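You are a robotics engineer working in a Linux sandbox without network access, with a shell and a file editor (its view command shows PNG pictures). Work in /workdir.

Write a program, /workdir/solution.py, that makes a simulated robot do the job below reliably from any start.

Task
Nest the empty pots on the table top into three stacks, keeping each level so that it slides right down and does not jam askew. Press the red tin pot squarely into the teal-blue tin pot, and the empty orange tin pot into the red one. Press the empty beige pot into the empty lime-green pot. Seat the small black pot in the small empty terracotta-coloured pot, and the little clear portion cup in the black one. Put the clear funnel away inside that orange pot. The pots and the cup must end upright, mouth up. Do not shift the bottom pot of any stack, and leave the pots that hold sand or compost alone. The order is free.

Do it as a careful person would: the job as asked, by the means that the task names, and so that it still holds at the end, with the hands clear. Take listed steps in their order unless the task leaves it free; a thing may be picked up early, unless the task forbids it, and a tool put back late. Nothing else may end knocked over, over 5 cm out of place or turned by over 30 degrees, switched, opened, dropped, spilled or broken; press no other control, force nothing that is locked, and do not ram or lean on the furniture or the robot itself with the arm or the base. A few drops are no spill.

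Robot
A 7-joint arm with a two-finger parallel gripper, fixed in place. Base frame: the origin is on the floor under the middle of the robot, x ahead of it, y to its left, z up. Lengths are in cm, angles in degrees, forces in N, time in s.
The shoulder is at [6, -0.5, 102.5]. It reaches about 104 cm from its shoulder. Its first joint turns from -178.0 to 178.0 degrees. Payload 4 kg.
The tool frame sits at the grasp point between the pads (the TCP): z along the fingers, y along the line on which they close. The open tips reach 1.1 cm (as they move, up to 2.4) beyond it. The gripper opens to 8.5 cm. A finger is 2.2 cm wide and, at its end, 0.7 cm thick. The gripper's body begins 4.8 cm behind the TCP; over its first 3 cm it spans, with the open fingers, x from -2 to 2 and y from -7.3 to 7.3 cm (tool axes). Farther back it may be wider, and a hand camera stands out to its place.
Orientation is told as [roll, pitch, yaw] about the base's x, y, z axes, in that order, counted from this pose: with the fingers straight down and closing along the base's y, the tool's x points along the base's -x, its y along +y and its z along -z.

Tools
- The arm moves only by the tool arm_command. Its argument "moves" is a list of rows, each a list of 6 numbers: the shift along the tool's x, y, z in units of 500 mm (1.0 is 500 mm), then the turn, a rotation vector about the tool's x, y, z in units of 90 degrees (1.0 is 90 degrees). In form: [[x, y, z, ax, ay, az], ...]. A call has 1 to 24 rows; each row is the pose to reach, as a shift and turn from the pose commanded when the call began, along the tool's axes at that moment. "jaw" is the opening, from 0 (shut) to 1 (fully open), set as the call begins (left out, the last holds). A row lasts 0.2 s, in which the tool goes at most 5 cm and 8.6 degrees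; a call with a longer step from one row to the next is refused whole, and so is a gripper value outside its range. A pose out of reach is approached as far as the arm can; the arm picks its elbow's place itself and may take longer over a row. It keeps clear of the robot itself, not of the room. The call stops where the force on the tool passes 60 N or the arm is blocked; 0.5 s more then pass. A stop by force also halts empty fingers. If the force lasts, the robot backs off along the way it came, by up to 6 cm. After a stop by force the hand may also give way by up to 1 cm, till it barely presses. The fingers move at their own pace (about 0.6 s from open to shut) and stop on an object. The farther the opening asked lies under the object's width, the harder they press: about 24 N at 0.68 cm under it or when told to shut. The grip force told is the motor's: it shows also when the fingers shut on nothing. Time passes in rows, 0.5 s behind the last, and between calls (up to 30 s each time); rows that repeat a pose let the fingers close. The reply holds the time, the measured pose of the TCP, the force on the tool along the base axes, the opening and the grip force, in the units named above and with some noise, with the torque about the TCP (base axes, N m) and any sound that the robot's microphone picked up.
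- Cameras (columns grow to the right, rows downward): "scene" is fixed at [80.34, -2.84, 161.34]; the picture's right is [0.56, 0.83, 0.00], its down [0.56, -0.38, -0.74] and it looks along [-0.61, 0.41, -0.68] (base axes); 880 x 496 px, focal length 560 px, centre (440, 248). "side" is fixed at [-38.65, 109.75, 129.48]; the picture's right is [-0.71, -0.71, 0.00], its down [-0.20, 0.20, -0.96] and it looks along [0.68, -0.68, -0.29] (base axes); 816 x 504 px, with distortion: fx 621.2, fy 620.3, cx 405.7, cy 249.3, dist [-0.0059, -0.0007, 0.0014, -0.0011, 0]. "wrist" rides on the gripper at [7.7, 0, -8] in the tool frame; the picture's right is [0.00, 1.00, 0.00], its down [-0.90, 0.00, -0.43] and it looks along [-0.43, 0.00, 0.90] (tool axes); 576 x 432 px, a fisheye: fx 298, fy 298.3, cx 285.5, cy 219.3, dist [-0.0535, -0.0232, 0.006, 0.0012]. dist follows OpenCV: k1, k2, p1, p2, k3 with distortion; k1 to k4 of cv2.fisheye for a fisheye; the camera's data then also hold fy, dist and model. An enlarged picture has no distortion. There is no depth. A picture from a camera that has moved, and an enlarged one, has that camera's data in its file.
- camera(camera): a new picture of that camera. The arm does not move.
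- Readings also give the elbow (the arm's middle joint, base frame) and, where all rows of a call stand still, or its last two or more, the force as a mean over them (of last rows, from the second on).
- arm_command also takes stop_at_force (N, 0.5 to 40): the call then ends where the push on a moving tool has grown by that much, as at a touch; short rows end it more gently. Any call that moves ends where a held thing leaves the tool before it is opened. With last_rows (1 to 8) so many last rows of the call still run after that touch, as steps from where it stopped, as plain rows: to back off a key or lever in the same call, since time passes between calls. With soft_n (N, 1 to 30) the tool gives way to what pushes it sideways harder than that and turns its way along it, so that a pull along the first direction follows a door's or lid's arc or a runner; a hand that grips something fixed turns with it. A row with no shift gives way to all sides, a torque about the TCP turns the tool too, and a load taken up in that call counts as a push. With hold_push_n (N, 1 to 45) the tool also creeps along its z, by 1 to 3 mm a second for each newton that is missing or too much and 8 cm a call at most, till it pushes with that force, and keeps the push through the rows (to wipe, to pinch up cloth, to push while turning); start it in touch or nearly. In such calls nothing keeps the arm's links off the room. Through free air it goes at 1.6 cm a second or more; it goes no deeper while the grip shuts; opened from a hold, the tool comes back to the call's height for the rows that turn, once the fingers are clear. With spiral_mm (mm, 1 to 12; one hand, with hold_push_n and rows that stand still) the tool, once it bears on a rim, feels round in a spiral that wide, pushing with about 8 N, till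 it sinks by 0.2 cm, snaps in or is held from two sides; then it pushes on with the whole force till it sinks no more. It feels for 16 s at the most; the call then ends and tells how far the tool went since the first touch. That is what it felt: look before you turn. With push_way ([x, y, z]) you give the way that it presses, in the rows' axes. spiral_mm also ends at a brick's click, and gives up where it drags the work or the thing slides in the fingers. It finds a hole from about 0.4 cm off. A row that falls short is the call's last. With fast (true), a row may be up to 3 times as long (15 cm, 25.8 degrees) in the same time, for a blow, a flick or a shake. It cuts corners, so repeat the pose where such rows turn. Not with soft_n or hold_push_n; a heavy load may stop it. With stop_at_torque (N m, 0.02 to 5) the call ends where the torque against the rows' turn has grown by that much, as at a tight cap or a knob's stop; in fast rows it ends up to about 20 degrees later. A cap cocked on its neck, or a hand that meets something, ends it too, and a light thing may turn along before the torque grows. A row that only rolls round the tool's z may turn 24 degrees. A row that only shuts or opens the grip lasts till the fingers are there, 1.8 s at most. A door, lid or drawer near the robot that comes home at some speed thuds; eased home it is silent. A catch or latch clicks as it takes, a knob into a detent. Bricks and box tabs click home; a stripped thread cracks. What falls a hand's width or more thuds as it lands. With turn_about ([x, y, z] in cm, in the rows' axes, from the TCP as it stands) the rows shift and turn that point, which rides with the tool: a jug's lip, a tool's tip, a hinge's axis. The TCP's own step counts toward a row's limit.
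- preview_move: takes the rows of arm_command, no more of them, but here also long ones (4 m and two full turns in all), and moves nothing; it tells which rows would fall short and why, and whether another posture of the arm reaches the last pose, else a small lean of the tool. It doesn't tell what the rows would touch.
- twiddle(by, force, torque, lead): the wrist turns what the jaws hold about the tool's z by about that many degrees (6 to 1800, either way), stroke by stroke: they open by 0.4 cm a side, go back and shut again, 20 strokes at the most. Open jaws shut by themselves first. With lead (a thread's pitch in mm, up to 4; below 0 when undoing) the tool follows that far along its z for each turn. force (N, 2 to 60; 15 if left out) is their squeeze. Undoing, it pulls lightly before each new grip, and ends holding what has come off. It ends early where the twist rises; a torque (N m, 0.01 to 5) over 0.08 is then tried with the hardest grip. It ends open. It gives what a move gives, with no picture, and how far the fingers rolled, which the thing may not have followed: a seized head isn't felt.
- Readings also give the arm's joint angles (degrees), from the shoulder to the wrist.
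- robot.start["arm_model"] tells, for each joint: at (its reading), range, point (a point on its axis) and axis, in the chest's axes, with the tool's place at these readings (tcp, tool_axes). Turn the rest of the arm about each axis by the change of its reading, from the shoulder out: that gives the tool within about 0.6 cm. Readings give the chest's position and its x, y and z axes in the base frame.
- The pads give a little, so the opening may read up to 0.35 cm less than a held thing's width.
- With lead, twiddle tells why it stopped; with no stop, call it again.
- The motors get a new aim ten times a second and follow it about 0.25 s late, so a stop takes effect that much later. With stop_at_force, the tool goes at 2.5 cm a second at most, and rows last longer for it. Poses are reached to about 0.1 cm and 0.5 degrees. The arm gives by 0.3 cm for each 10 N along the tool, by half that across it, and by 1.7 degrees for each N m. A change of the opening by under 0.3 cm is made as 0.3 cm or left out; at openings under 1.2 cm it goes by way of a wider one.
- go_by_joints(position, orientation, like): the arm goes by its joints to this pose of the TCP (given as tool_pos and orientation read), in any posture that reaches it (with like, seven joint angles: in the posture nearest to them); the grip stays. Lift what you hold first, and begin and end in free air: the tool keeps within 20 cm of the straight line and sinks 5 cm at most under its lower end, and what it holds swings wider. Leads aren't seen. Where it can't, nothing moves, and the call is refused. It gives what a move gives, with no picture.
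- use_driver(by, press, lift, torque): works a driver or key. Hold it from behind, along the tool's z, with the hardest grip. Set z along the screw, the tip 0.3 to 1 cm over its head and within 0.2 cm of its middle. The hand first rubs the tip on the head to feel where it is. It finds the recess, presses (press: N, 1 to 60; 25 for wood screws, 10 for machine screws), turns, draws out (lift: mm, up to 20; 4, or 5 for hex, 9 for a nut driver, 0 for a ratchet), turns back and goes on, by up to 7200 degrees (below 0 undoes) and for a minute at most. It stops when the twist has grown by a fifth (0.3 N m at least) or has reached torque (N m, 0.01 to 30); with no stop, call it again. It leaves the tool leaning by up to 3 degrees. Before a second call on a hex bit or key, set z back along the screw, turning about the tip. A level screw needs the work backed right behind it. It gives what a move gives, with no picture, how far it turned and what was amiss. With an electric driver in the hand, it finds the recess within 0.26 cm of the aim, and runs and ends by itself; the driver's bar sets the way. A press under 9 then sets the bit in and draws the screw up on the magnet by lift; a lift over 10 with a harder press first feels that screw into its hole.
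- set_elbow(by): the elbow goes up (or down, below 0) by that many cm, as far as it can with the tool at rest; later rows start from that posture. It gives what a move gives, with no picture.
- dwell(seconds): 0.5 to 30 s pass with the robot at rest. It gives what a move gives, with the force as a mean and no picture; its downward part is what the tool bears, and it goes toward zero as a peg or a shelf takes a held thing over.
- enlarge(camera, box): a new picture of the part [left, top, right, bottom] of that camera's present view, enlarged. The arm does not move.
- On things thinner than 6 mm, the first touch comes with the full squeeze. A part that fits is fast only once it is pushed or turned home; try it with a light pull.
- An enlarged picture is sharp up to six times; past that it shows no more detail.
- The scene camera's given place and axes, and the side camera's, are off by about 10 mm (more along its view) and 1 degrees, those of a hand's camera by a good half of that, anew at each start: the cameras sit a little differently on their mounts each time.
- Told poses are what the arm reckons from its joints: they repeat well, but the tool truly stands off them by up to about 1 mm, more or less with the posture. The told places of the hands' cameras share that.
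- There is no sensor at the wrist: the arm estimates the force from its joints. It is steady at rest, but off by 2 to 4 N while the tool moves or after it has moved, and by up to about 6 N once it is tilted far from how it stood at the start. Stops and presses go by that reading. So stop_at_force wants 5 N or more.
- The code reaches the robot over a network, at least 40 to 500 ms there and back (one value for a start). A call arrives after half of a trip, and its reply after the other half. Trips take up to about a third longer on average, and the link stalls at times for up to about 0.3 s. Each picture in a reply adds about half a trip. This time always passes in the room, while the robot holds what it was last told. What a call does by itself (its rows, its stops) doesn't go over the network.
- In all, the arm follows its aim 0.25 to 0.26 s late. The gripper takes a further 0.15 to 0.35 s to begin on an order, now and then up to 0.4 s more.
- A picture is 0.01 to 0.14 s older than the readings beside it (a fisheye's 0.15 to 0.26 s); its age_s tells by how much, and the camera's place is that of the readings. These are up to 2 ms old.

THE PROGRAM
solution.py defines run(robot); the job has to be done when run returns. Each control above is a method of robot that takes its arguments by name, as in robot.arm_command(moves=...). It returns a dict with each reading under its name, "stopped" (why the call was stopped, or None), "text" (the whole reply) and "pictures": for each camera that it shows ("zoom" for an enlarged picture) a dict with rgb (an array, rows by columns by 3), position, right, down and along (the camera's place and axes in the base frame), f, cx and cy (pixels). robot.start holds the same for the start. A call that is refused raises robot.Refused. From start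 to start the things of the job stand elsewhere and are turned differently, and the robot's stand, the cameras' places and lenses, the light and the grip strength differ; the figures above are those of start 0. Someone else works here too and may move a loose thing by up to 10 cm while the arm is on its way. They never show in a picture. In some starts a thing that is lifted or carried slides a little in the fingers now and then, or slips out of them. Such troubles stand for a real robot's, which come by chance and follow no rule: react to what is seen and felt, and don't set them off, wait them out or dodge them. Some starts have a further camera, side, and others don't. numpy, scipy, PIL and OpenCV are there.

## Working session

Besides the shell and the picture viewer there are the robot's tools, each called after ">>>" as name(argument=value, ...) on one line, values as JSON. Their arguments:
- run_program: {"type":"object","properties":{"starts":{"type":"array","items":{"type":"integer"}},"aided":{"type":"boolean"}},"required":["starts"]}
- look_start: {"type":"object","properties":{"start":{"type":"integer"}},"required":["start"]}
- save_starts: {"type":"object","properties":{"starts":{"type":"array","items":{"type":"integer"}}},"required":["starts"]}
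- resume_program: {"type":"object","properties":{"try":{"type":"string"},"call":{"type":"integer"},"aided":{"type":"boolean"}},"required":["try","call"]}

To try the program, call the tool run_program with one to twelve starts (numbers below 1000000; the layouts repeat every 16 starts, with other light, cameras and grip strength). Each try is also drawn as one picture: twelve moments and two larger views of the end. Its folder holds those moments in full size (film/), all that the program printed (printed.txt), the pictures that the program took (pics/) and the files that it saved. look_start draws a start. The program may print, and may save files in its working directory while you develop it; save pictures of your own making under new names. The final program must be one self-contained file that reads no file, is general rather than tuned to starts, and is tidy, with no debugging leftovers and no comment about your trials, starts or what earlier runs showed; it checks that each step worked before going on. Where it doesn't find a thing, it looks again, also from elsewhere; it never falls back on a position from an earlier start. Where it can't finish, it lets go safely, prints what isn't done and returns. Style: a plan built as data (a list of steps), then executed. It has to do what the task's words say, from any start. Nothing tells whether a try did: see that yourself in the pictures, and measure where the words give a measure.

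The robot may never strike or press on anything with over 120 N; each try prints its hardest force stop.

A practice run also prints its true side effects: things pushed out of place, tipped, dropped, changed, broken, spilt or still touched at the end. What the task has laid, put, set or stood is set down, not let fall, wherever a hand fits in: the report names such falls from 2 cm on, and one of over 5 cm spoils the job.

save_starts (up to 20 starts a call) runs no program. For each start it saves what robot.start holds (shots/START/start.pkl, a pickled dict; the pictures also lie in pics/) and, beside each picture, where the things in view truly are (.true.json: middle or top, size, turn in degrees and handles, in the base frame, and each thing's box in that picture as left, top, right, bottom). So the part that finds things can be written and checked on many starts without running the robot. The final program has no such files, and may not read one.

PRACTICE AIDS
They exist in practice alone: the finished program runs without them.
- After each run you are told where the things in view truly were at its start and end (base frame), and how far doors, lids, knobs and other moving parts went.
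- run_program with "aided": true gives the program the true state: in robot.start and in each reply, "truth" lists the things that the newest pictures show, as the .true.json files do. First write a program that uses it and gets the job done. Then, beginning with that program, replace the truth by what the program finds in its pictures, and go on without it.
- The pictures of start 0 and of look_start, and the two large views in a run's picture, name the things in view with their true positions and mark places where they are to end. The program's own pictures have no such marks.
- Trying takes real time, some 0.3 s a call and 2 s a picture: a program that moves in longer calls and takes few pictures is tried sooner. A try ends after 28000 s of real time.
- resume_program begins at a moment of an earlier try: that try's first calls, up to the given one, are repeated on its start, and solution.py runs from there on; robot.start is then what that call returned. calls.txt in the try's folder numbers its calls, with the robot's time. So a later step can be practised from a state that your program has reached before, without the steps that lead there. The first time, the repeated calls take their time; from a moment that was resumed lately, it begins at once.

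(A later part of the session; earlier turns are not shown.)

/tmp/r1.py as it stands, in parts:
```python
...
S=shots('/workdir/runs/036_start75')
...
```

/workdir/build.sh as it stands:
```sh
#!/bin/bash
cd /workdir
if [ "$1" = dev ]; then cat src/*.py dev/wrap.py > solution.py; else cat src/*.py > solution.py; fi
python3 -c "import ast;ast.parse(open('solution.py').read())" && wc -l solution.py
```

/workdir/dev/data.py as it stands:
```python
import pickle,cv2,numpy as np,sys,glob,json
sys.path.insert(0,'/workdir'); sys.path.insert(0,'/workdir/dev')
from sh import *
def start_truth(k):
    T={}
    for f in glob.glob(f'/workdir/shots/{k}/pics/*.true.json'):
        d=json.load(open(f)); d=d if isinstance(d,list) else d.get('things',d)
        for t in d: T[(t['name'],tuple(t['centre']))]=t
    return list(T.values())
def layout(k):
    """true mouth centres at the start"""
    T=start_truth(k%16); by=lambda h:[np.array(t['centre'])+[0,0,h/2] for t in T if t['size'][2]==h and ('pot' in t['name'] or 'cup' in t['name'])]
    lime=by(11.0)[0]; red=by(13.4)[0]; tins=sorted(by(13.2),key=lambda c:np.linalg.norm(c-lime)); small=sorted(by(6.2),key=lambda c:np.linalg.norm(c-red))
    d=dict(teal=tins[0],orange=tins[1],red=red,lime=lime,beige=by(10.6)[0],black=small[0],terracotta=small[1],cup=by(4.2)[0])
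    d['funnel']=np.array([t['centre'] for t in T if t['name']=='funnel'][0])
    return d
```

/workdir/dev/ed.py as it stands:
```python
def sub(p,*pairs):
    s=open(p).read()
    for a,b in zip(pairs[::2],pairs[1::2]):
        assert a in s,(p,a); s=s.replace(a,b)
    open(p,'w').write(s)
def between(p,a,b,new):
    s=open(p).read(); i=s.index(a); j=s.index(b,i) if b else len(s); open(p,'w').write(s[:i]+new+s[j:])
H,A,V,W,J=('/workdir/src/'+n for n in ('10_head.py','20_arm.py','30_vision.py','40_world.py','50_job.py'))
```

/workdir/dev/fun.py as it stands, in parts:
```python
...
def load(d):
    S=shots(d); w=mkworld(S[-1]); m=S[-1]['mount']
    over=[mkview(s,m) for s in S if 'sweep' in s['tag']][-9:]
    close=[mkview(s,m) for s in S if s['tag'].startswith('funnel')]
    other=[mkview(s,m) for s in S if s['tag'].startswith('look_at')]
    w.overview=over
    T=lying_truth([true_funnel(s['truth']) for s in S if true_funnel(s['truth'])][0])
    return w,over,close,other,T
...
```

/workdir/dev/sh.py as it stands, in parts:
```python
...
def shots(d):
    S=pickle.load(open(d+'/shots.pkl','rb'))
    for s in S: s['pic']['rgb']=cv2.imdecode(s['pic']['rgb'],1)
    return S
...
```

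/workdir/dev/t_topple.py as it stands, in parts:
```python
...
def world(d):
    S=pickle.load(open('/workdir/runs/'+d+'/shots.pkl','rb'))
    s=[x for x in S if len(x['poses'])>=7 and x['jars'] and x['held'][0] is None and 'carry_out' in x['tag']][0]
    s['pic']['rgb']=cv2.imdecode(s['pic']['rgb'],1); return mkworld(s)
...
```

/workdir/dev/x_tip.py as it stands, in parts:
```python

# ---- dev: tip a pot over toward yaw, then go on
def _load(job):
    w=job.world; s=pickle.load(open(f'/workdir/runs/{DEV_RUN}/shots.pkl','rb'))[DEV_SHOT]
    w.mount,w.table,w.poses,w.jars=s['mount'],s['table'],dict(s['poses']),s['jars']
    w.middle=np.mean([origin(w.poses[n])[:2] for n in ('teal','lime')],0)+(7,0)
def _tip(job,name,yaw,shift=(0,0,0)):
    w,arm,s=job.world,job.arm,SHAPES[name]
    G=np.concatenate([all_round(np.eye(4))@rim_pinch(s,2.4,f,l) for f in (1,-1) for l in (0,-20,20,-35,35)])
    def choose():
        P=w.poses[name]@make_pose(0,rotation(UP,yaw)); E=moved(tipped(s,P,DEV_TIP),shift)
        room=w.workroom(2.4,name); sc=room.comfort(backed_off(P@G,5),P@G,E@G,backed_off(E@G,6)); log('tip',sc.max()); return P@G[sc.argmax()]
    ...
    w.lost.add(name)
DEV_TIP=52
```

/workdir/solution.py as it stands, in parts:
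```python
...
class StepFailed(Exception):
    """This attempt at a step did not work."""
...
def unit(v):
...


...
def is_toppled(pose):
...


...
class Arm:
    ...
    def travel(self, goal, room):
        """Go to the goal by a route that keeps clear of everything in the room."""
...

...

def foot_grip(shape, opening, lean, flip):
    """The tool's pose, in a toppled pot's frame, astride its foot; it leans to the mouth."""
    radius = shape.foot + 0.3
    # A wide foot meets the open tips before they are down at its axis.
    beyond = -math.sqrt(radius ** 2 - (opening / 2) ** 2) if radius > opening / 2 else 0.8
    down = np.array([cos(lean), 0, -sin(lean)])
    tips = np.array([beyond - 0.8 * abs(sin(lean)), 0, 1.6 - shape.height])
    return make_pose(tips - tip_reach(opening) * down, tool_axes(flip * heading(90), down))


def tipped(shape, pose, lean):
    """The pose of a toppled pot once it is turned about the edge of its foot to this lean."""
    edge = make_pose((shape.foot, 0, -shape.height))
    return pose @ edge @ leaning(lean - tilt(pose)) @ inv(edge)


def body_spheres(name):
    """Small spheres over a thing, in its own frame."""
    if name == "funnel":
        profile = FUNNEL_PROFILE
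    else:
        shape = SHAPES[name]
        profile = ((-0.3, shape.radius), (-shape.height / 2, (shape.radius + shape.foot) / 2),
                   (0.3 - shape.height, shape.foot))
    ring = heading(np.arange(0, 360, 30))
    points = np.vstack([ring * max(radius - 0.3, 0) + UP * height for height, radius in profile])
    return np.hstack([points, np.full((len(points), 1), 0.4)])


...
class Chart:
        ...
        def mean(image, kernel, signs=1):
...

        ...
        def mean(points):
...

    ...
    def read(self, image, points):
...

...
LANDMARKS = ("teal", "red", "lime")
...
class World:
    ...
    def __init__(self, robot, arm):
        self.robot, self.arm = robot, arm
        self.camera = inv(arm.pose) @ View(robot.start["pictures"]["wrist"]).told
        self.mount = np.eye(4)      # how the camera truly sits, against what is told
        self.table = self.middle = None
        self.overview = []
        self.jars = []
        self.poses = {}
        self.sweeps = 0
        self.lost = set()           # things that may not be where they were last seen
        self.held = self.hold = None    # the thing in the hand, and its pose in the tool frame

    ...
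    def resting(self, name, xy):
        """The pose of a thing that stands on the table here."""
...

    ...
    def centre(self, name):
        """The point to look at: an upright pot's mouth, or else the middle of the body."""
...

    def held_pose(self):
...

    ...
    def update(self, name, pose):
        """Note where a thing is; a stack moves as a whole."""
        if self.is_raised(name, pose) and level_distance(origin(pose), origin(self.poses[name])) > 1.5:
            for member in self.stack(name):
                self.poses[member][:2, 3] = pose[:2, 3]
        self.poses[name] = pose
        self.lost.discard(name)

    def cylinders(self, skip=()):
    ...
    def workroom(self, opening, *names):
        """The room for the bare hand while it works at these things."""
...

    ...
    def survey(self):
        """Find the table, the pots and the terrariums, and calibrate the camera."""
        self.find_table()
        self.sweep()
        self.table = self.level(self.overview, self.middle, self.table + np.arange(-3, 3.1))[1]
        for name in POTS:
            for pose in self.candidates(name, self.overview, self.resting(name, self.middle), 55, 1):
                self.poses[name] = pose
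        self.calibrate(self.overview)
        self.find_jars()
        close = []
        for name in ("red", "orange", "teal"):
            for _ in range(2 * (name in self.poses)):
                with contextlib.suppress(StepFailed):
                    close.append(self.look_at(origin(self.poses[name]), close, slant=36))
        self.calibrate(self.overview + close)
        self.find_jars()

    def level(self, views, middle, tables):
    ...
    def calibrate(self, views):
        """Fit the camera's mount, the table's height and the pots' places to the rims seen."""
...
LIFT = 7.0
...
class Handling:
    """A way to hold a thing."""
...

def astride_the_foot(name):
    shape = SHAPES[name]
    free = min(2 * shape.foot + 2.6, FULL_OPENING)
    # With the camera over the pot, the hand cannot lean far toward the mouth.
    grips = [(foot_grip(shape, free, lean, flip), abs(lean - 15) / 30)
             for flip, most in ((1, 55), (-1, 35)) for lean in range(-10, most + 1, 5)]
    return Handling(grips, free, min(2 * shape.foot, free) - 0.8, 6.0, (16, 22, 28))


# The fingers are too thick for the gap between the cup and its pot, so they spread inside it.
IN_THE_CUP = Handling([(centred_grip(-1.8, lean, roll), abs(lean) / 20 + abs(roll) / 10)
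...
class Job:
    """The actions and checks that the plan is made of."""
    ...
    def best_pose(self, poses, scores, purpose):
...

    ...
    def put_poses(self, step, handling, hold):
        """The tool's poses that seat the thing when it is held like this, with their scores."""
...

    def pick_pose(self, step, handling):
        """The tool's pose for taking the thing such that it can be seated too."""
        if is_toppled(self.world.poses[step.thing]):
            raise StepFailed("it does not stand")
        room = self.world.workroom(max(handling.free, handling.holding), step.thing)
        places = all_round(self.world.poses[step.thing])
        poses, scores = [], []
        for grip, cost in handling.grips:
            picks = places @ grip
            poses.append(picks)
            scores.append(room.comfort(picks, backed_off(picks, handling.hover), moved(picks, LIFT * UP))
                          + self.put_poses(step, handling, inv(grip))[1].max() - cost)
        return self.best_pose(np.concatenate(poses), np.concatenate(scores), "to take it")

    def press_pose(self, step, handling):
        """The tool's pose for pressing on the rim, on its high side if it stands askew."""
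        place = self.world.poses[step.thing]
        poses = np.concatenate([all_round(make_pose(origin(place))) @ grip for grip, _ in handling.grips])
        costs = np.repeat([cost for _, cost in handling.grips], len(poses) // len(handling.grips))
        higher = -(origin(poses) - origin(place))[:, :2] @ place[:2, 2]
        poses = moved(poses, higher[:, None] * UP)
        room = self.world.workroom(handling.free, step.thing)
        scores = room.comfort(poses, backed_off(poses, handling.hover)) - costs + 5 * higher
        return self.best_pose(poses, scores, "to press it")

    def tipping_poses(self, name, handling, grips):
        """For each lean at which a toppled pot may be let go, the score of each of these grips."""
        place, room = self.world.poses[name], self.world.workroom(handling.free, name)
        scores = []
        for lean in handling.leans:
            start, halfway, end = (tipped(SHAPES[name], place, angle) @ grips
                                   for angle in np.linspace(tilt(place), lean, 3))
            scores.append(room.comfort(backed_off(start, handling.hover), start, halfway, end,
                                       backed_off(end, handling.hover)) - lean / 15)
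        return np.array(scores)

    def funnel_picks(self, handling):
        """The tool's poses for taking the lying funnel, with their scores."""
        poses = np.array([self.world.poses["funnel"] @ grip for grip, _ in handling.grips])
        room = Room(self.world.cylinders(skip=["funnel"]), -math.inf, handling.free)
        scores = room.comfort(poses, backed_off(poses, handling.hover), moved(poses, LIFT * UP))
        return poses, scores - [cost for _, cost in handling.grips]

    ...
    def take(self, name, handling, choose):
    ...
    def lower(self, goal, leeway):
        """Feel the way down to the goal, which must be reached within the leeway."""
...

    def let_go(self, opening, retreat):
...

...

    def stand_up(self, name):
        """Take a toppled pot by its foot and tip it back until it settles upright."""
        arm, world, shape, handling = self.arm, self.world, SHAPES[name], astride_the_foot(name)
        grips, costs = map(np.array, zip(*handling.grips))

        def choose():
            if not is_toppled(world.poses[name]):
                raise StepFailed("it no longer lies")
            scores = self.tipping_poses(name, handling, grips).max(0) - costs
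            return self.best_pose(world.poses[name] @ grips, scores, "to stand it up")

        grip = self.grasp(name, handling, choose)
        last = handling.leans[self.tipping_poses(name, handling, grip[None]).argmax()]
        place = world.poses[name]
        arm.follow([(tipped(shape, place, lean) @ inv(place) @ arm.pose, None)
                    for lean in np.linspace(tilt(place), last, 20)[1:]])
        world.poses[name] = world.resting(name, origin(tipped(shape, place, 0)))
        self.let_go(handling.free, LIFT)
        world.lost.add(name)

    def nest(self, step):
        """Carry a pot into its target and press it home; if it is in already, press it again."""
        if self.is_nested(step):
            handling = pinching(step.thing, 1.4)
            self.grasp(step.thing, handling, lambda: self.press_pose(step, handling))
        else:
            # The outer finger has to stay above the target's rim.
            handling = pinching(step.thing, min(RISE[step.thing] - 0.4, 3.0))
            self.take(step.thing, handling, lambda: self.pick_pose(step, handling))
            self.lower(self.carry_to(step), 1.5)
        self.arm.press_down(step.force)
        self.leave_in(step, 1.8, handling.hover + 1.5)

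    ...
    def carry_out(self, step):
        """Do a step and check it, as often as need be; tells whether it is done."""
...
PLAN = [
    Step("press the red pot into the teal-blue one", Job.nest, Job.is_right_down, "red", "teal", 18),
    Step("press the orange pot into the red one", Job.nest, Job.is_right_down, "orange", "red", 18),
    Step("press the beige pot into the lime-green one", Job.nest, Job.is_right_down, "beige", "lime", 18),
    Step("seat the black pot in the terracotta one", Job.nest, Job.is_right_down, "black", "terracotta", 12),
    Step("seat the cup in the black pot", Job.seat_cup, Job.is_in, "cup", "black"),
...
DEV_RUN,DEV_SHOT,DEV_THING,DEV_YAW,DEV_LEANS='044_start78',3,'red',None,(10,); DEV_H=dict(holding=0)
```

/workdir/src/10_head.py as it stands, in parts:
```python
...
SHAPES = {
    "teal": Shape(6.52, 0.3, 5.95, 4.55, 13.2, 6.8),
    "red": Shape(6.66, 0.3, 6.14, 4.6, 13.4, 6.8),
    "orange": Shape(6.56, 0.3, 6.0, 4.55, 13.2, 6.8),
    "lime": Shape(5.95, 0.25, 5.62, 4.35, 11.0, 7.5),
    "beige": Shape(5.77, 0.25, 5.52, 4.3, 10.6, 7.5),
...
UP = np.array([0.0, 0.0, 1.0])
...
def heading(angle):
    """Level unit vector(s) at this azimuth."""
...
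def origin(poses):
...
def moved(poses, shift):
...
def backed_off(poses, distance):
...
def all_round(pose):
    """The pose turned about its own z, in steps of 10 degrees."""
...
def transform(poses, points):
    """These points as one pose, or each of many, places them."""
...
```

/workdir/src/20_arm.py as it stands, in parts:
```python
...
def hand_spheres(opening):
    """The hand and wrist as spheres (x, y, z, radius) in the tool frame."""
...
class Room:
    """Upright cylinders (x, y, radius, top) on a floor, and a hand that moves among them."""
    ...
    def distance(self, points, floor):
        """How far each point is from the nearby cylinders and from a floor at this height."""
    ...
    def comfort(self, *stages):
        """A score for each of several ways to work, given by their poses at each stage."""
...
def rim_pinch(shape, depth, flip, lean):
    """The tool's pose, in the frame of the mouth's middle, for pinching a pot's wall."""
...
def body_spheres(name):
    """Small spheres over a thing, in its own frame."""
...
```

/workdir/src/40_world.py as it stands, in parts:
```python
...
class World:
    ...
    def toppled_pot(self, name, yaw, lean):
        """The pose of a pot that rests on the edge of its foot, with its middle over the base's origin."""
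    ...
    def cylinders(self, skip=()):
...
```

```bash
cd /workdir && cat > /tmp/g2.py <<'E'
import sys; sys.path.insert(0,'/workdir/dev')
from lib import *
from t_topple import world
for name in ('red','black'):
  s=SHAPES[name]; sp=hand_spheres(2.6); sp0=hand_spheres(0.4)
  for depth in (1.3,1.8):
    out=[]
    for lean in (30,40,50,60,66):
      for sg in (1,-1):
        g=rim_pinch(s,depth,1,lean*sg); m=[]
        for S_ in (sp,sp0):
            P=transform(g,S_[:,:3]); r=np.hypot(P[:,0],P[:,1]); z=np.clip(P[:,2],-s.height,0); R=s.wall+0.25+(s.wall-s.foot)*z/s.height
            d=np.hypot(r-R,P[:,2]-z)-0.3-S_[:,3]; m.append(d[S_[:,3]>1].min())
        out.append(f'{lean*sg}:{min(m):.1f}')
    print(name,depth,*out)
def feas(w,name,pose,leans):
    room=Room(w.cylinders(skip=[name]),w.table,2.4); out={}
    for lean in leans:
        for flip in (1,-1):
            p=all_round(pose)@rim_pinch(SHAPES[name],1.5,flip,lean)
            out[lean,flip]=room.comfort(p,backed_off(p,4.5),moved(p,7*UP)).max()
    return out
L=(0,-15,15,-30,30,-42,42,-52,52,-60,60,-66,66)
w=world('037_start79')
p=moved(w.toppled_pot('red',203,83),(50.4,-3.9,0)); w.poses['orange'][:2,3]=(38.2,-10.7)
for back in (0,2,4): print(back,{k:round(float(v),1) for k,v in feas(w,'red',moved(p,-back*heading(204)),L).items() if v>0})
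for d in ['037_start79','037_start80','037_start75']:
    w=world(d)
    for name,into in (('red','teal'),('orange','teal'),('beige','lime'),('black','terracotta')):
        row=''
        room=Room(w.cylinders(skip=[name]),0,0); home=origin(w.poses[name])*[1,1,0]
        for yaw in range(0,360,15):
            s=SHAPES[name]
            for dist in np.arange(0.78*s.height,-3,-1):
                p=moved(w.toppled_pot(name,yaw,90-s.taper),home+dist*heading(yaw))
                if room.distance(transform(p,body_spheres(name)[:,:3]),0).min()>-0.8: break
            f=feas(w,name,p,L); ok=[abs(k[0]) for k,v in f.items() if v>0]
            row+=' %2s'%(min(ok) if ok else '..')
        print(d,'%7s'%name,row)
        w.poses[name]=moved(w.poses[into],2.5*UP)
E
python3 /tmp/g2.py
```

```text
red 1.3 30:2.6 -30:2.6 40:2.1 -40:2.1 50:1.5 -50:1.5 60:0.8 -60:0.8 66:0.3 -66:0.3
red 1.8 30:2.2 -30:2.2 40:1.7 -40:1.7 50:1.0 -50:1.0 60:0.3 -60:0.3 66:-0.2 -66:-0.2
black 1.3 30:2.4 -30:2.4 40:1.9 -40:1.9 50:1.4 -50:1.4 60:0.8 -60:0.8 66:0.5 -66:0.5
black 1.8 30:1.9 -30:1.9 40:1.4 -40:1.4 50:0.9 -50:0.9 60:0.4 -60:0.4 66:0.1 -66:0.1
0 {}
2 {(-66, -1): 2.7, (66, 1): 2.7}
4 {(-60, 1): 3.4, (-60, -1): 3.5, (60, 1): 3.7, (60, -1): 2.6, (-66, 1): 4.1, (-66, -1): 4.3, (66, 1): 4.4, (66, -1): 4.1}
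037_start79     red  .. .. .. .. .. 52 52 .. 66 52 .. .. .. .. 52  0  0  0  0 30 52 66 .. ..
037_start79  orange  60 52 42 42 42 66 ..  0  0  0 42 60 30  0  0  0  0 15 30 42 42 52 60 60
037_start79   beige  .. .. .. .. .. .. 52 52 30 52 .. 60 42 15  0  0  0  0  0 30 60 .. .. ..
037_start79   black  .. .. 52 42 30 15 15 30 30 30 30 30 15  0  0  0  0  0 30 42 52 66 .. ..
037_start80     red  60 .. .. .. .. .. .. .. 52 60 .. 66 52 .. .. 42 60 42  0  0  0 15 30 52
037_start80  orange  52 60 66 66 60 52 42 60 .. 42  0 15 42 52 60 42 15  0  0  0  0 15 30 42
037_start80   beige  .. .. .. .. .. .. .. .. .. 60 52 30 60 .. 60 42 30  0  0  0 15 30 42 66
037_start80   black  .. .. .. .. .. .. 60 52 30 30 30 30 30 30 30 15  0  0  0  0  0 30 42 60
037_start75     red  60 .. .. .. .. .. .. .. 52 66 .. 66 52 .. .. .. .. 66  0  0  0 30 30 60
037_start75  orange  66 66 66 60 52 42 30 30 60 .. .. 15 30 66 42 15  0  0  0  0 30 30 42 52
037_start75   beige  .. .. .. .. .. .. .. .. .. 52 52 15 30 .. 60 30  0  0  0  0 15 30 42 66
037_start75   black  .. .. .. .. .. .. 52 42 30 15 30 30 30 30 30  0  0  0  0  0 15 30 52 66
```

```bash
cd /workdir && python3 - <<'E'
import sys; sys.path.insert(0,'dev')
from ed import *
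s=open(A).read(); i=s.index('def tipped('); j=s.index('def body_spheres')
open('dev/x_tip.py','a').write(s[i:j])
between(A,'def foot_grip','def body_spheres','')
between(J,'def astride_the_foot','# The fingers are too thick','''def pinching_toppled(name):
    grips = [(rim_pinch(SHAPES[name], 1.6, flip, lean), (lean / 40) ** 2)
             for flip in (1, -1) for lean in range(-60, 61, 10)]
    return Handling(grips, 2.6, 0.0, 7.5)


''')
between(J,'    def tipping_poses','    def funnel_picks','')
between(J,'    def pick_pose','    def press_pose','''    def standing_poses(self, name, handling, hold):
        """The same for standing a toppled pot between where it lies and where it first stood."""
        world = self.world
        spots = np.linspace(world.centre(name), world.first_places[name], 5)
        poses = np.concatenate([all_round(world.resting(name, spot)) for spot in spots]) @ inv(hold)
        room = world.workroom(handling.free, name)
        gaps = room.distance(spots * (1, 1, 0), -1000) - SHAPES[name].radius
        return poses, (room.comfort(poses, backed_off(poses, LIFT), moved(poses, LIFT * UP))
                       + np.repeat(np.minimum(gaps, 3), len(poses) // len(spots)))

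    def take_pose(self, name, handling, put_poses):
        """The tool's pose for taking the thing such that one of put_poses(hold) fits too."""
        room = self.world.workroom(max(handling.free, handling.holding), name)
        places = all_round(self.world.poses[name])
        inward = unit(self.world.middle - origin(places[0])[:2])     # away from the table's edge
        poses, scores = [], []
        for grip, cost in handling.grips:
            picks = places @ grip
            poses.append(picks)
            scores.append(room.comfort(picks, backed_off(picks, handling.hover), moved(picks, LIFT * UP))
                          + put_poses(inv(grip))[1].max() - cost
                          + origin(picks - places)[:, :2] @ inward / 9)
        return self.best_pose(np.concatenate(poses), np.concatenate(scores), "to take it")

    def pick_pose(self, step, handling):
        """The same for an upright thing that is to be seated."""
        if is_toppled(self.world.poses[step.thing]):
            raise StepFailed("it does not stand")
        return self.take_pose(step.thing, handling, functools.partial(self.put_poses, step, handling))

''')
between(J,'    def stand_up','    def nest','''    def stand_up(self, name):
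        """Pinch a toppled pot at its mouth, turn it upright and set it down."""
        arm, world, handling = self.arm, self.world, pinching_toppled(name)
        standing_poses = functools.partial(self.standing_poses, name, handling)
        self.take(name, handling, lambda: self.take_pose(name, handling, standing_poses))
        goal = self.best_pose(*standing_poses(world.hold), "to set it down")
        arm.travel(moved(goal, LIFT * UP), world.room())
        self.lower(goal, 1.5)
        world.poses[name] = world.resting(name, origin(world.held_pose()))
        self.let_go(handling.free, LIFT)
        world.lost.add(name)

''')
sub(W,'''        self.poses = {}
''','''        self.poses = {}
        self.first_places = {}      # where each thing was first found
''','''        self.calibrate(self.overview + close)
''','''        self.calibrate(self.overview + close)
        self.first_places = {name: self.centre(name) for name in self.poses}
''','''        self.poses[name] = pose
        self.lost.discard(name)''','''        self.poses[name] = pose
        self.first_places.setdefault(name, self.centre(name))
        self.lost.discard(name)''')
sub('dev/x_tip.py',"    w.middle=np.mean([origin(w.poses[n])[:2] for n in ('teal','lime')],0)+(7,0)\n","""    S=pickle.load(open(f'/workdir/runs/{DEV_HOME}/shots.pkl','rb'))[16]['poses']
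    w.first_places={n:origin(p).copy() for n,p in S.items()}; w.middle=np.mean([origin(S[n])[:2] for n in LANDMARKS],0)
""")
E
cat > dev/x_stand.py <<'E'
def _run(robot):
    job=Job(robot); w,arm=job.world,job.arm; _load(job); name=DEV_THING
    if DEV_YAW is not None: _tip(job,name,DEV_YAW,DEV_SHIFT)
    w.lost.add(name)
    print(job.carry_out([s for s in PLAN if s.thing==name][0]))
E
cat > dev/tb.sh <<'E'
#!/bin/bash
# dev/tb.sh HOME RUN SHOT THING YAW [extra]
cd /workdir; ./build.sh dev; cat dev/x_tip.py dev/x_stand.py >> solution.py
echo "DEV_HOME,DEV_RUN,DEV_SHOT,DEV_THING,DEV_YAW='$1','$2',$3,'$4',$5; DEV_TIP=78; DEV_SHIFT=(0,0,0); $6" >> solution.py
E
chmod +x dev/tb.sh; dev/tb.sh 037_start78 044_start78 3 red None
```

```text
1810 solution.py
```

>>> resume_program(try="runs/044_start78", call=79, aided=true)

```text
start 78: the program ran to its end; ended at 288 s after 63 calls; force stops 0; side effects: none; picture: runs/046_start78/film.png
truly, at the start (base frame, cm): tin plant pot middle [51.0, 34.8, 91.7], turned -25.0 degrees; tin plant pot middle [29.7, 29.7, 91.6], turned 135.0 degrees; tin plant pot middle [42.7, 11.9, 91.6], turned -113.0 degrees; fibre plant pot middle [49.9, 51.1, 90.3], turned 135.0 degrees; fibre plant pot middle [35.4, 45.3, 90.5], turned 135.0 degrees; spare nursery pot middle [65.1, 32.5, 88.1], turned 135.0 degrees; spare nursery pot middle [18.4, 63.6, 88.1], turned 135.0 degrees; portion cup middle [11.3, 58.0, 87.1], turned 135.0 degrees; funnel middle [24.4, 51.2, 86.6], turned 100.0 degrees; pebble middle [16.0, 41.7, 90.9], turned -57.0 degrees; terrarium middle [7.9, 41.9, 98.5], turned 135.0 degrees; pebble middle [6.9, 44.4, 91.0], turned -176.0 degrees; cork stopper middle [10.8, 24.4, 87.2], turned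 135.0 degrees; pebble middle [21.3, 50.1, 85.9], turned 173.0 degrees; cork stopper middle [21.3, 15.6, 87.2], turned -175.0 degrees; planting stick middle [30.3, 53.2, 85.2], turned 78.0 degrees
truly, at the end (base frame, cm): tin plant pot middle [29.6, 29.9, 95.4], turned 14.0 degrees; tin plant pot middle [29.6, 29.9, 91.6], turned 135.0 degrees; tin plant pot middle [42.6, 11.2, 91.6], turned -113.0 degrees; fibre plant pot middle [49.9, 51.1, 90.3], turned 135.0 degrees; fibre plant pot middle [35.4, 45.3, 90.5], turned 135.0 degrees; spare nursery pot middle [65.1, 32.5, 88.1], turned 135.0 degrees; spare nursery pot middle [18.4, 63.6, 88.1], turned 135.0 degrees; portion cup middle [11.3, 58.0, 87.1], turned 135.0 degrees; funnel middle [24.4, 51.2, 86.6], turned 100.0 degrees; pebble middle [16.0, 41.7, 90.9], turned -57.0 degrees; terrarium middle [7.9, 41.9, 98.5], turned 135.0 degrees; pebble middle [6.9, 44.4, 91.0], turned -176.0 degrees; cork stopper middle [10.8, 24.4, 87.2], turned 135.0 degrees; cork stopper middle [21.3, 15.6, 87.2], turned -175.0 degrees; pebble middle [21.3, 50.1, 85.9], turned 173.0 degrees; planting stick middle [28.9, 15.6, 85.2], turned 99.0 degrees
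True
```

```bash
cd /workdir && cut -c1-200 runs/046_start78/log.txt | head -50
```

```text
   0.0 #-1    == STEP press the red pot into the teal-blue one
 173.5 #1      nested red 2 0.0 shift [-0.01, 1.18, -1.25] err [-17.34, 5.77, 3.68] tilt 8.6/83
 173.5 #1     within red False [0.12, 0.04] rise 0.2 off 15.65 err [-2.11, 7.08, 1.16] tilt 0.0/83
 173.5 #1      locate red
 181.3 #2       track red 1 False [0.01, 0.18, 0.11, 0.05] [44.89, 33.18, 98.46] err [-2.11, 7.08, 1.16] tilt 0.0/83
 184.8 #3       track red 2 True [0.0, 0.66, 0.14, 0.08] [49.62, 20.08, 91.43] err [0.01, 0.1, 0.08] tilt 83.5/83
 188.2 #3         pose to take it score 13.38 of 58 at [55.71, 21.74, 92.37] tilt 63.6
 195.7 #4         track red 1 True [0.42] [49.6, 20.16, 91.43] err [-0.16, 0.13, 0.08] tilt 83.5/83
 203.5 #5        track red 1 True [0.4] [49.62, 20.15, 91.43] err [-0.02, 0.16, 0.08] tilt 83.5/83
 205.9 #5       grasp z 92.39 F [2.5, -0.4, 0.2] w 0.57 25.5 
 209.2 #6       held 0.43 [0.07, 0.0, 0.4] 1.0 err [-0.23, 0.64, -0.28] tilt 82.4/80
 209.2 #6      take z 99.39 F [1.6, -0.3, -1.0] w 0.57 25.3 err [-0.23, 0.64, -0.28] tilt 82.4/80
 209.2 #6      pose to set it down score 8.73 of 104 at [52.22, 33.11, 99.83] tilt 20.14
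 223.9 #6      lower z 99.79 F [0.8, 0.3, 1.7] w 0.57 24.9 err [0.15, -0.08, -0.78] tilt 0.3/2
 225.7 #6       opened z 99.8 F [1.6, 0.8, 2.1] w 2.58 0.0 err [-0.14, 0.02, 0.03] tilt 0.3/0
 227.9 #6      locate red
 231.7 #7       track red 1 True [0.71] [48.11, 28.42, 98.46] err [0.11, 0.02, 0.06] tilt 0.0/0
 233.3 #7        pose to take it score 12.14 of 300 at [43.46, 32.33, 97.9] tilt 6.8
 240.1 #8        track red 1 True [0.63] [48.0, 28.54, 98.46] err [0.0, 0.14, 0.06] tilt 0.0/0
 246.0 #9       track red 1 True [0.62] [47.98, 28.54, 98.46] err [-0.02, 0.14, 0.06] tilt 0.0/0
 248.1 #9      grasp z 97.94 F [1.5, -0.9, 2.8] w 0.53 25.6 
 251.4 #10     held 0.6 [0.1, 0.0, 0.2] 0.0 err [0.09, 0.1, -0.02] tilt 0.2/1
 251.4 #10    take z 104.83 F [0.6, 0.8, 1.2] w 0.53 25.1 err [0.09, 0.1, -0.02] tilt 0.2/1
 251.4 #10     pose to put it in score 5.71 of 20 at [24.89, 33.53, 101.8] tilt 6.8
 257.4 #11      held 0.6 [0.0, 0.0, 0.0] 0.0 err [0.11, 0.06, 0.01] tilt 0.1/1
 257.4 #11      track teal 1 True [0.59] [29.63, 29.89, 98.26] err [-0.07, 0.19, 0.06] tilt 0.0/0
 258.9 #11    carry_to z 112.81 F [-0.1, -0.8, -0.5] w 0.53 25.5 err [0.03, 0.09, -0.02] tilt 0.2/1
 267.5 #11    lower z 101.91 F [0.2, -0.8, 1.0] w 0.53 25.9 err [0.03, 0.12, -0.12] tilt 0.4/0
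 270.1 #11    pressed z 101.63 F [-0.3, -0.8, 16.2] w 0.53 25.5 err [-0.02, 0.11, -0.09] tilt 0.5/0
 272.3 #11     opened z 101.64 F [0.5, -0.9, 0.7] w 1.79 0.0 err [0.07, 0.08, -0.06] tilt 0.6/0
 288.1 #13     nested red 2 0.64 shift [0.04, 0.03, 0.01] err [-0.02, -0.06, 0.07] tilt 1.0/0
 288.1 #13    within red True [0.64, 0.23] rise 3.91 off 0.05 err [-0.02, -0.06, 0.07] tilt 1.0/0
 288.1 #13   ==> True cpu 23 MB 219
```

```bash
cd /workdir && ls && ls src dev && wc -l src/*.py && cat build.sh && cat dev/tb.sh dev/sum.sh
```

```text
build.sh
dev
mont.py
pics
runs
shots
solution.py
src
start0
tab.py
v
dev:
base.py
baseline_solution.py
cam.py
data.py
devlog.py
e1.py
e2.py
e3.py
e4.py
e5.py
e6.py
ed.py
fun.py
lib.py
mem.py
rb.sh
resume.py
s1.py
s10.py
s2.py
s3.py
s4.py
s5.py
s6.py
s7.py
s8.py
s9.py
sb.sh
sh.py
slip.py
src_before_topple
sum.sh
t1.py
t2.py
t3.py
t4.py
t5.py
t6.py
t7.py
t_lying.py
t_room.py
t_route.py
t_route2.py
t_top2.py
t_topple.py
tb.sh
wrap.py
x_collect.py
x_foot.py
x_press.py
x_repress.py
x_stand.py
x_standing.py
x_tip.py

src:
10_head.py
20_arm.py
30_vision.py
40_world.py
50_job.py
  211 src/10_head.py
  270 src/20_arm.py
  403 src/30_vision.py
  394 src/40_world.py
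  449 src/50_job.py
 1727 total
#!/bin/bash
cd /workdir
if [ "$1" = dev ]; then cat src/*.py dev/wrap.py > solution.py; else cat src/*.py > solution.py; fi
python3 -c "import ast;ast.parse(open('solution.py').read())" && wc -l solution.py
#!/bin/bash
# dev/tb.sh HOME RUN SHOT THING YAW [extra]
cd /workdir; ./build.sh dev; cat dev/x_tip.py dev/x_stand.py >> solution.py
echo "DEV_HOME,DEV_RUN,DEV_SHOT,DEV_THING,DEV_YAW='$1','$2',$3,'$4',$5; DEV_TIP=78; DEV_SHIFT=(0,0,0); $6" >> solution.py
#!/bin/bash
# short digest of a run
for d in /workdir/runs/$1*; do echo "### $(basename $d)"; grep "RECOVER\|Traceback\|Error\|thud\|NOROUTE\|SHORT\|False\|leaves\|left the" $d/log.txt | cut -c1-150 | sed 's/<run_path>.StepFailed://; s/  */ /g' | head -${2:-12}; done
```

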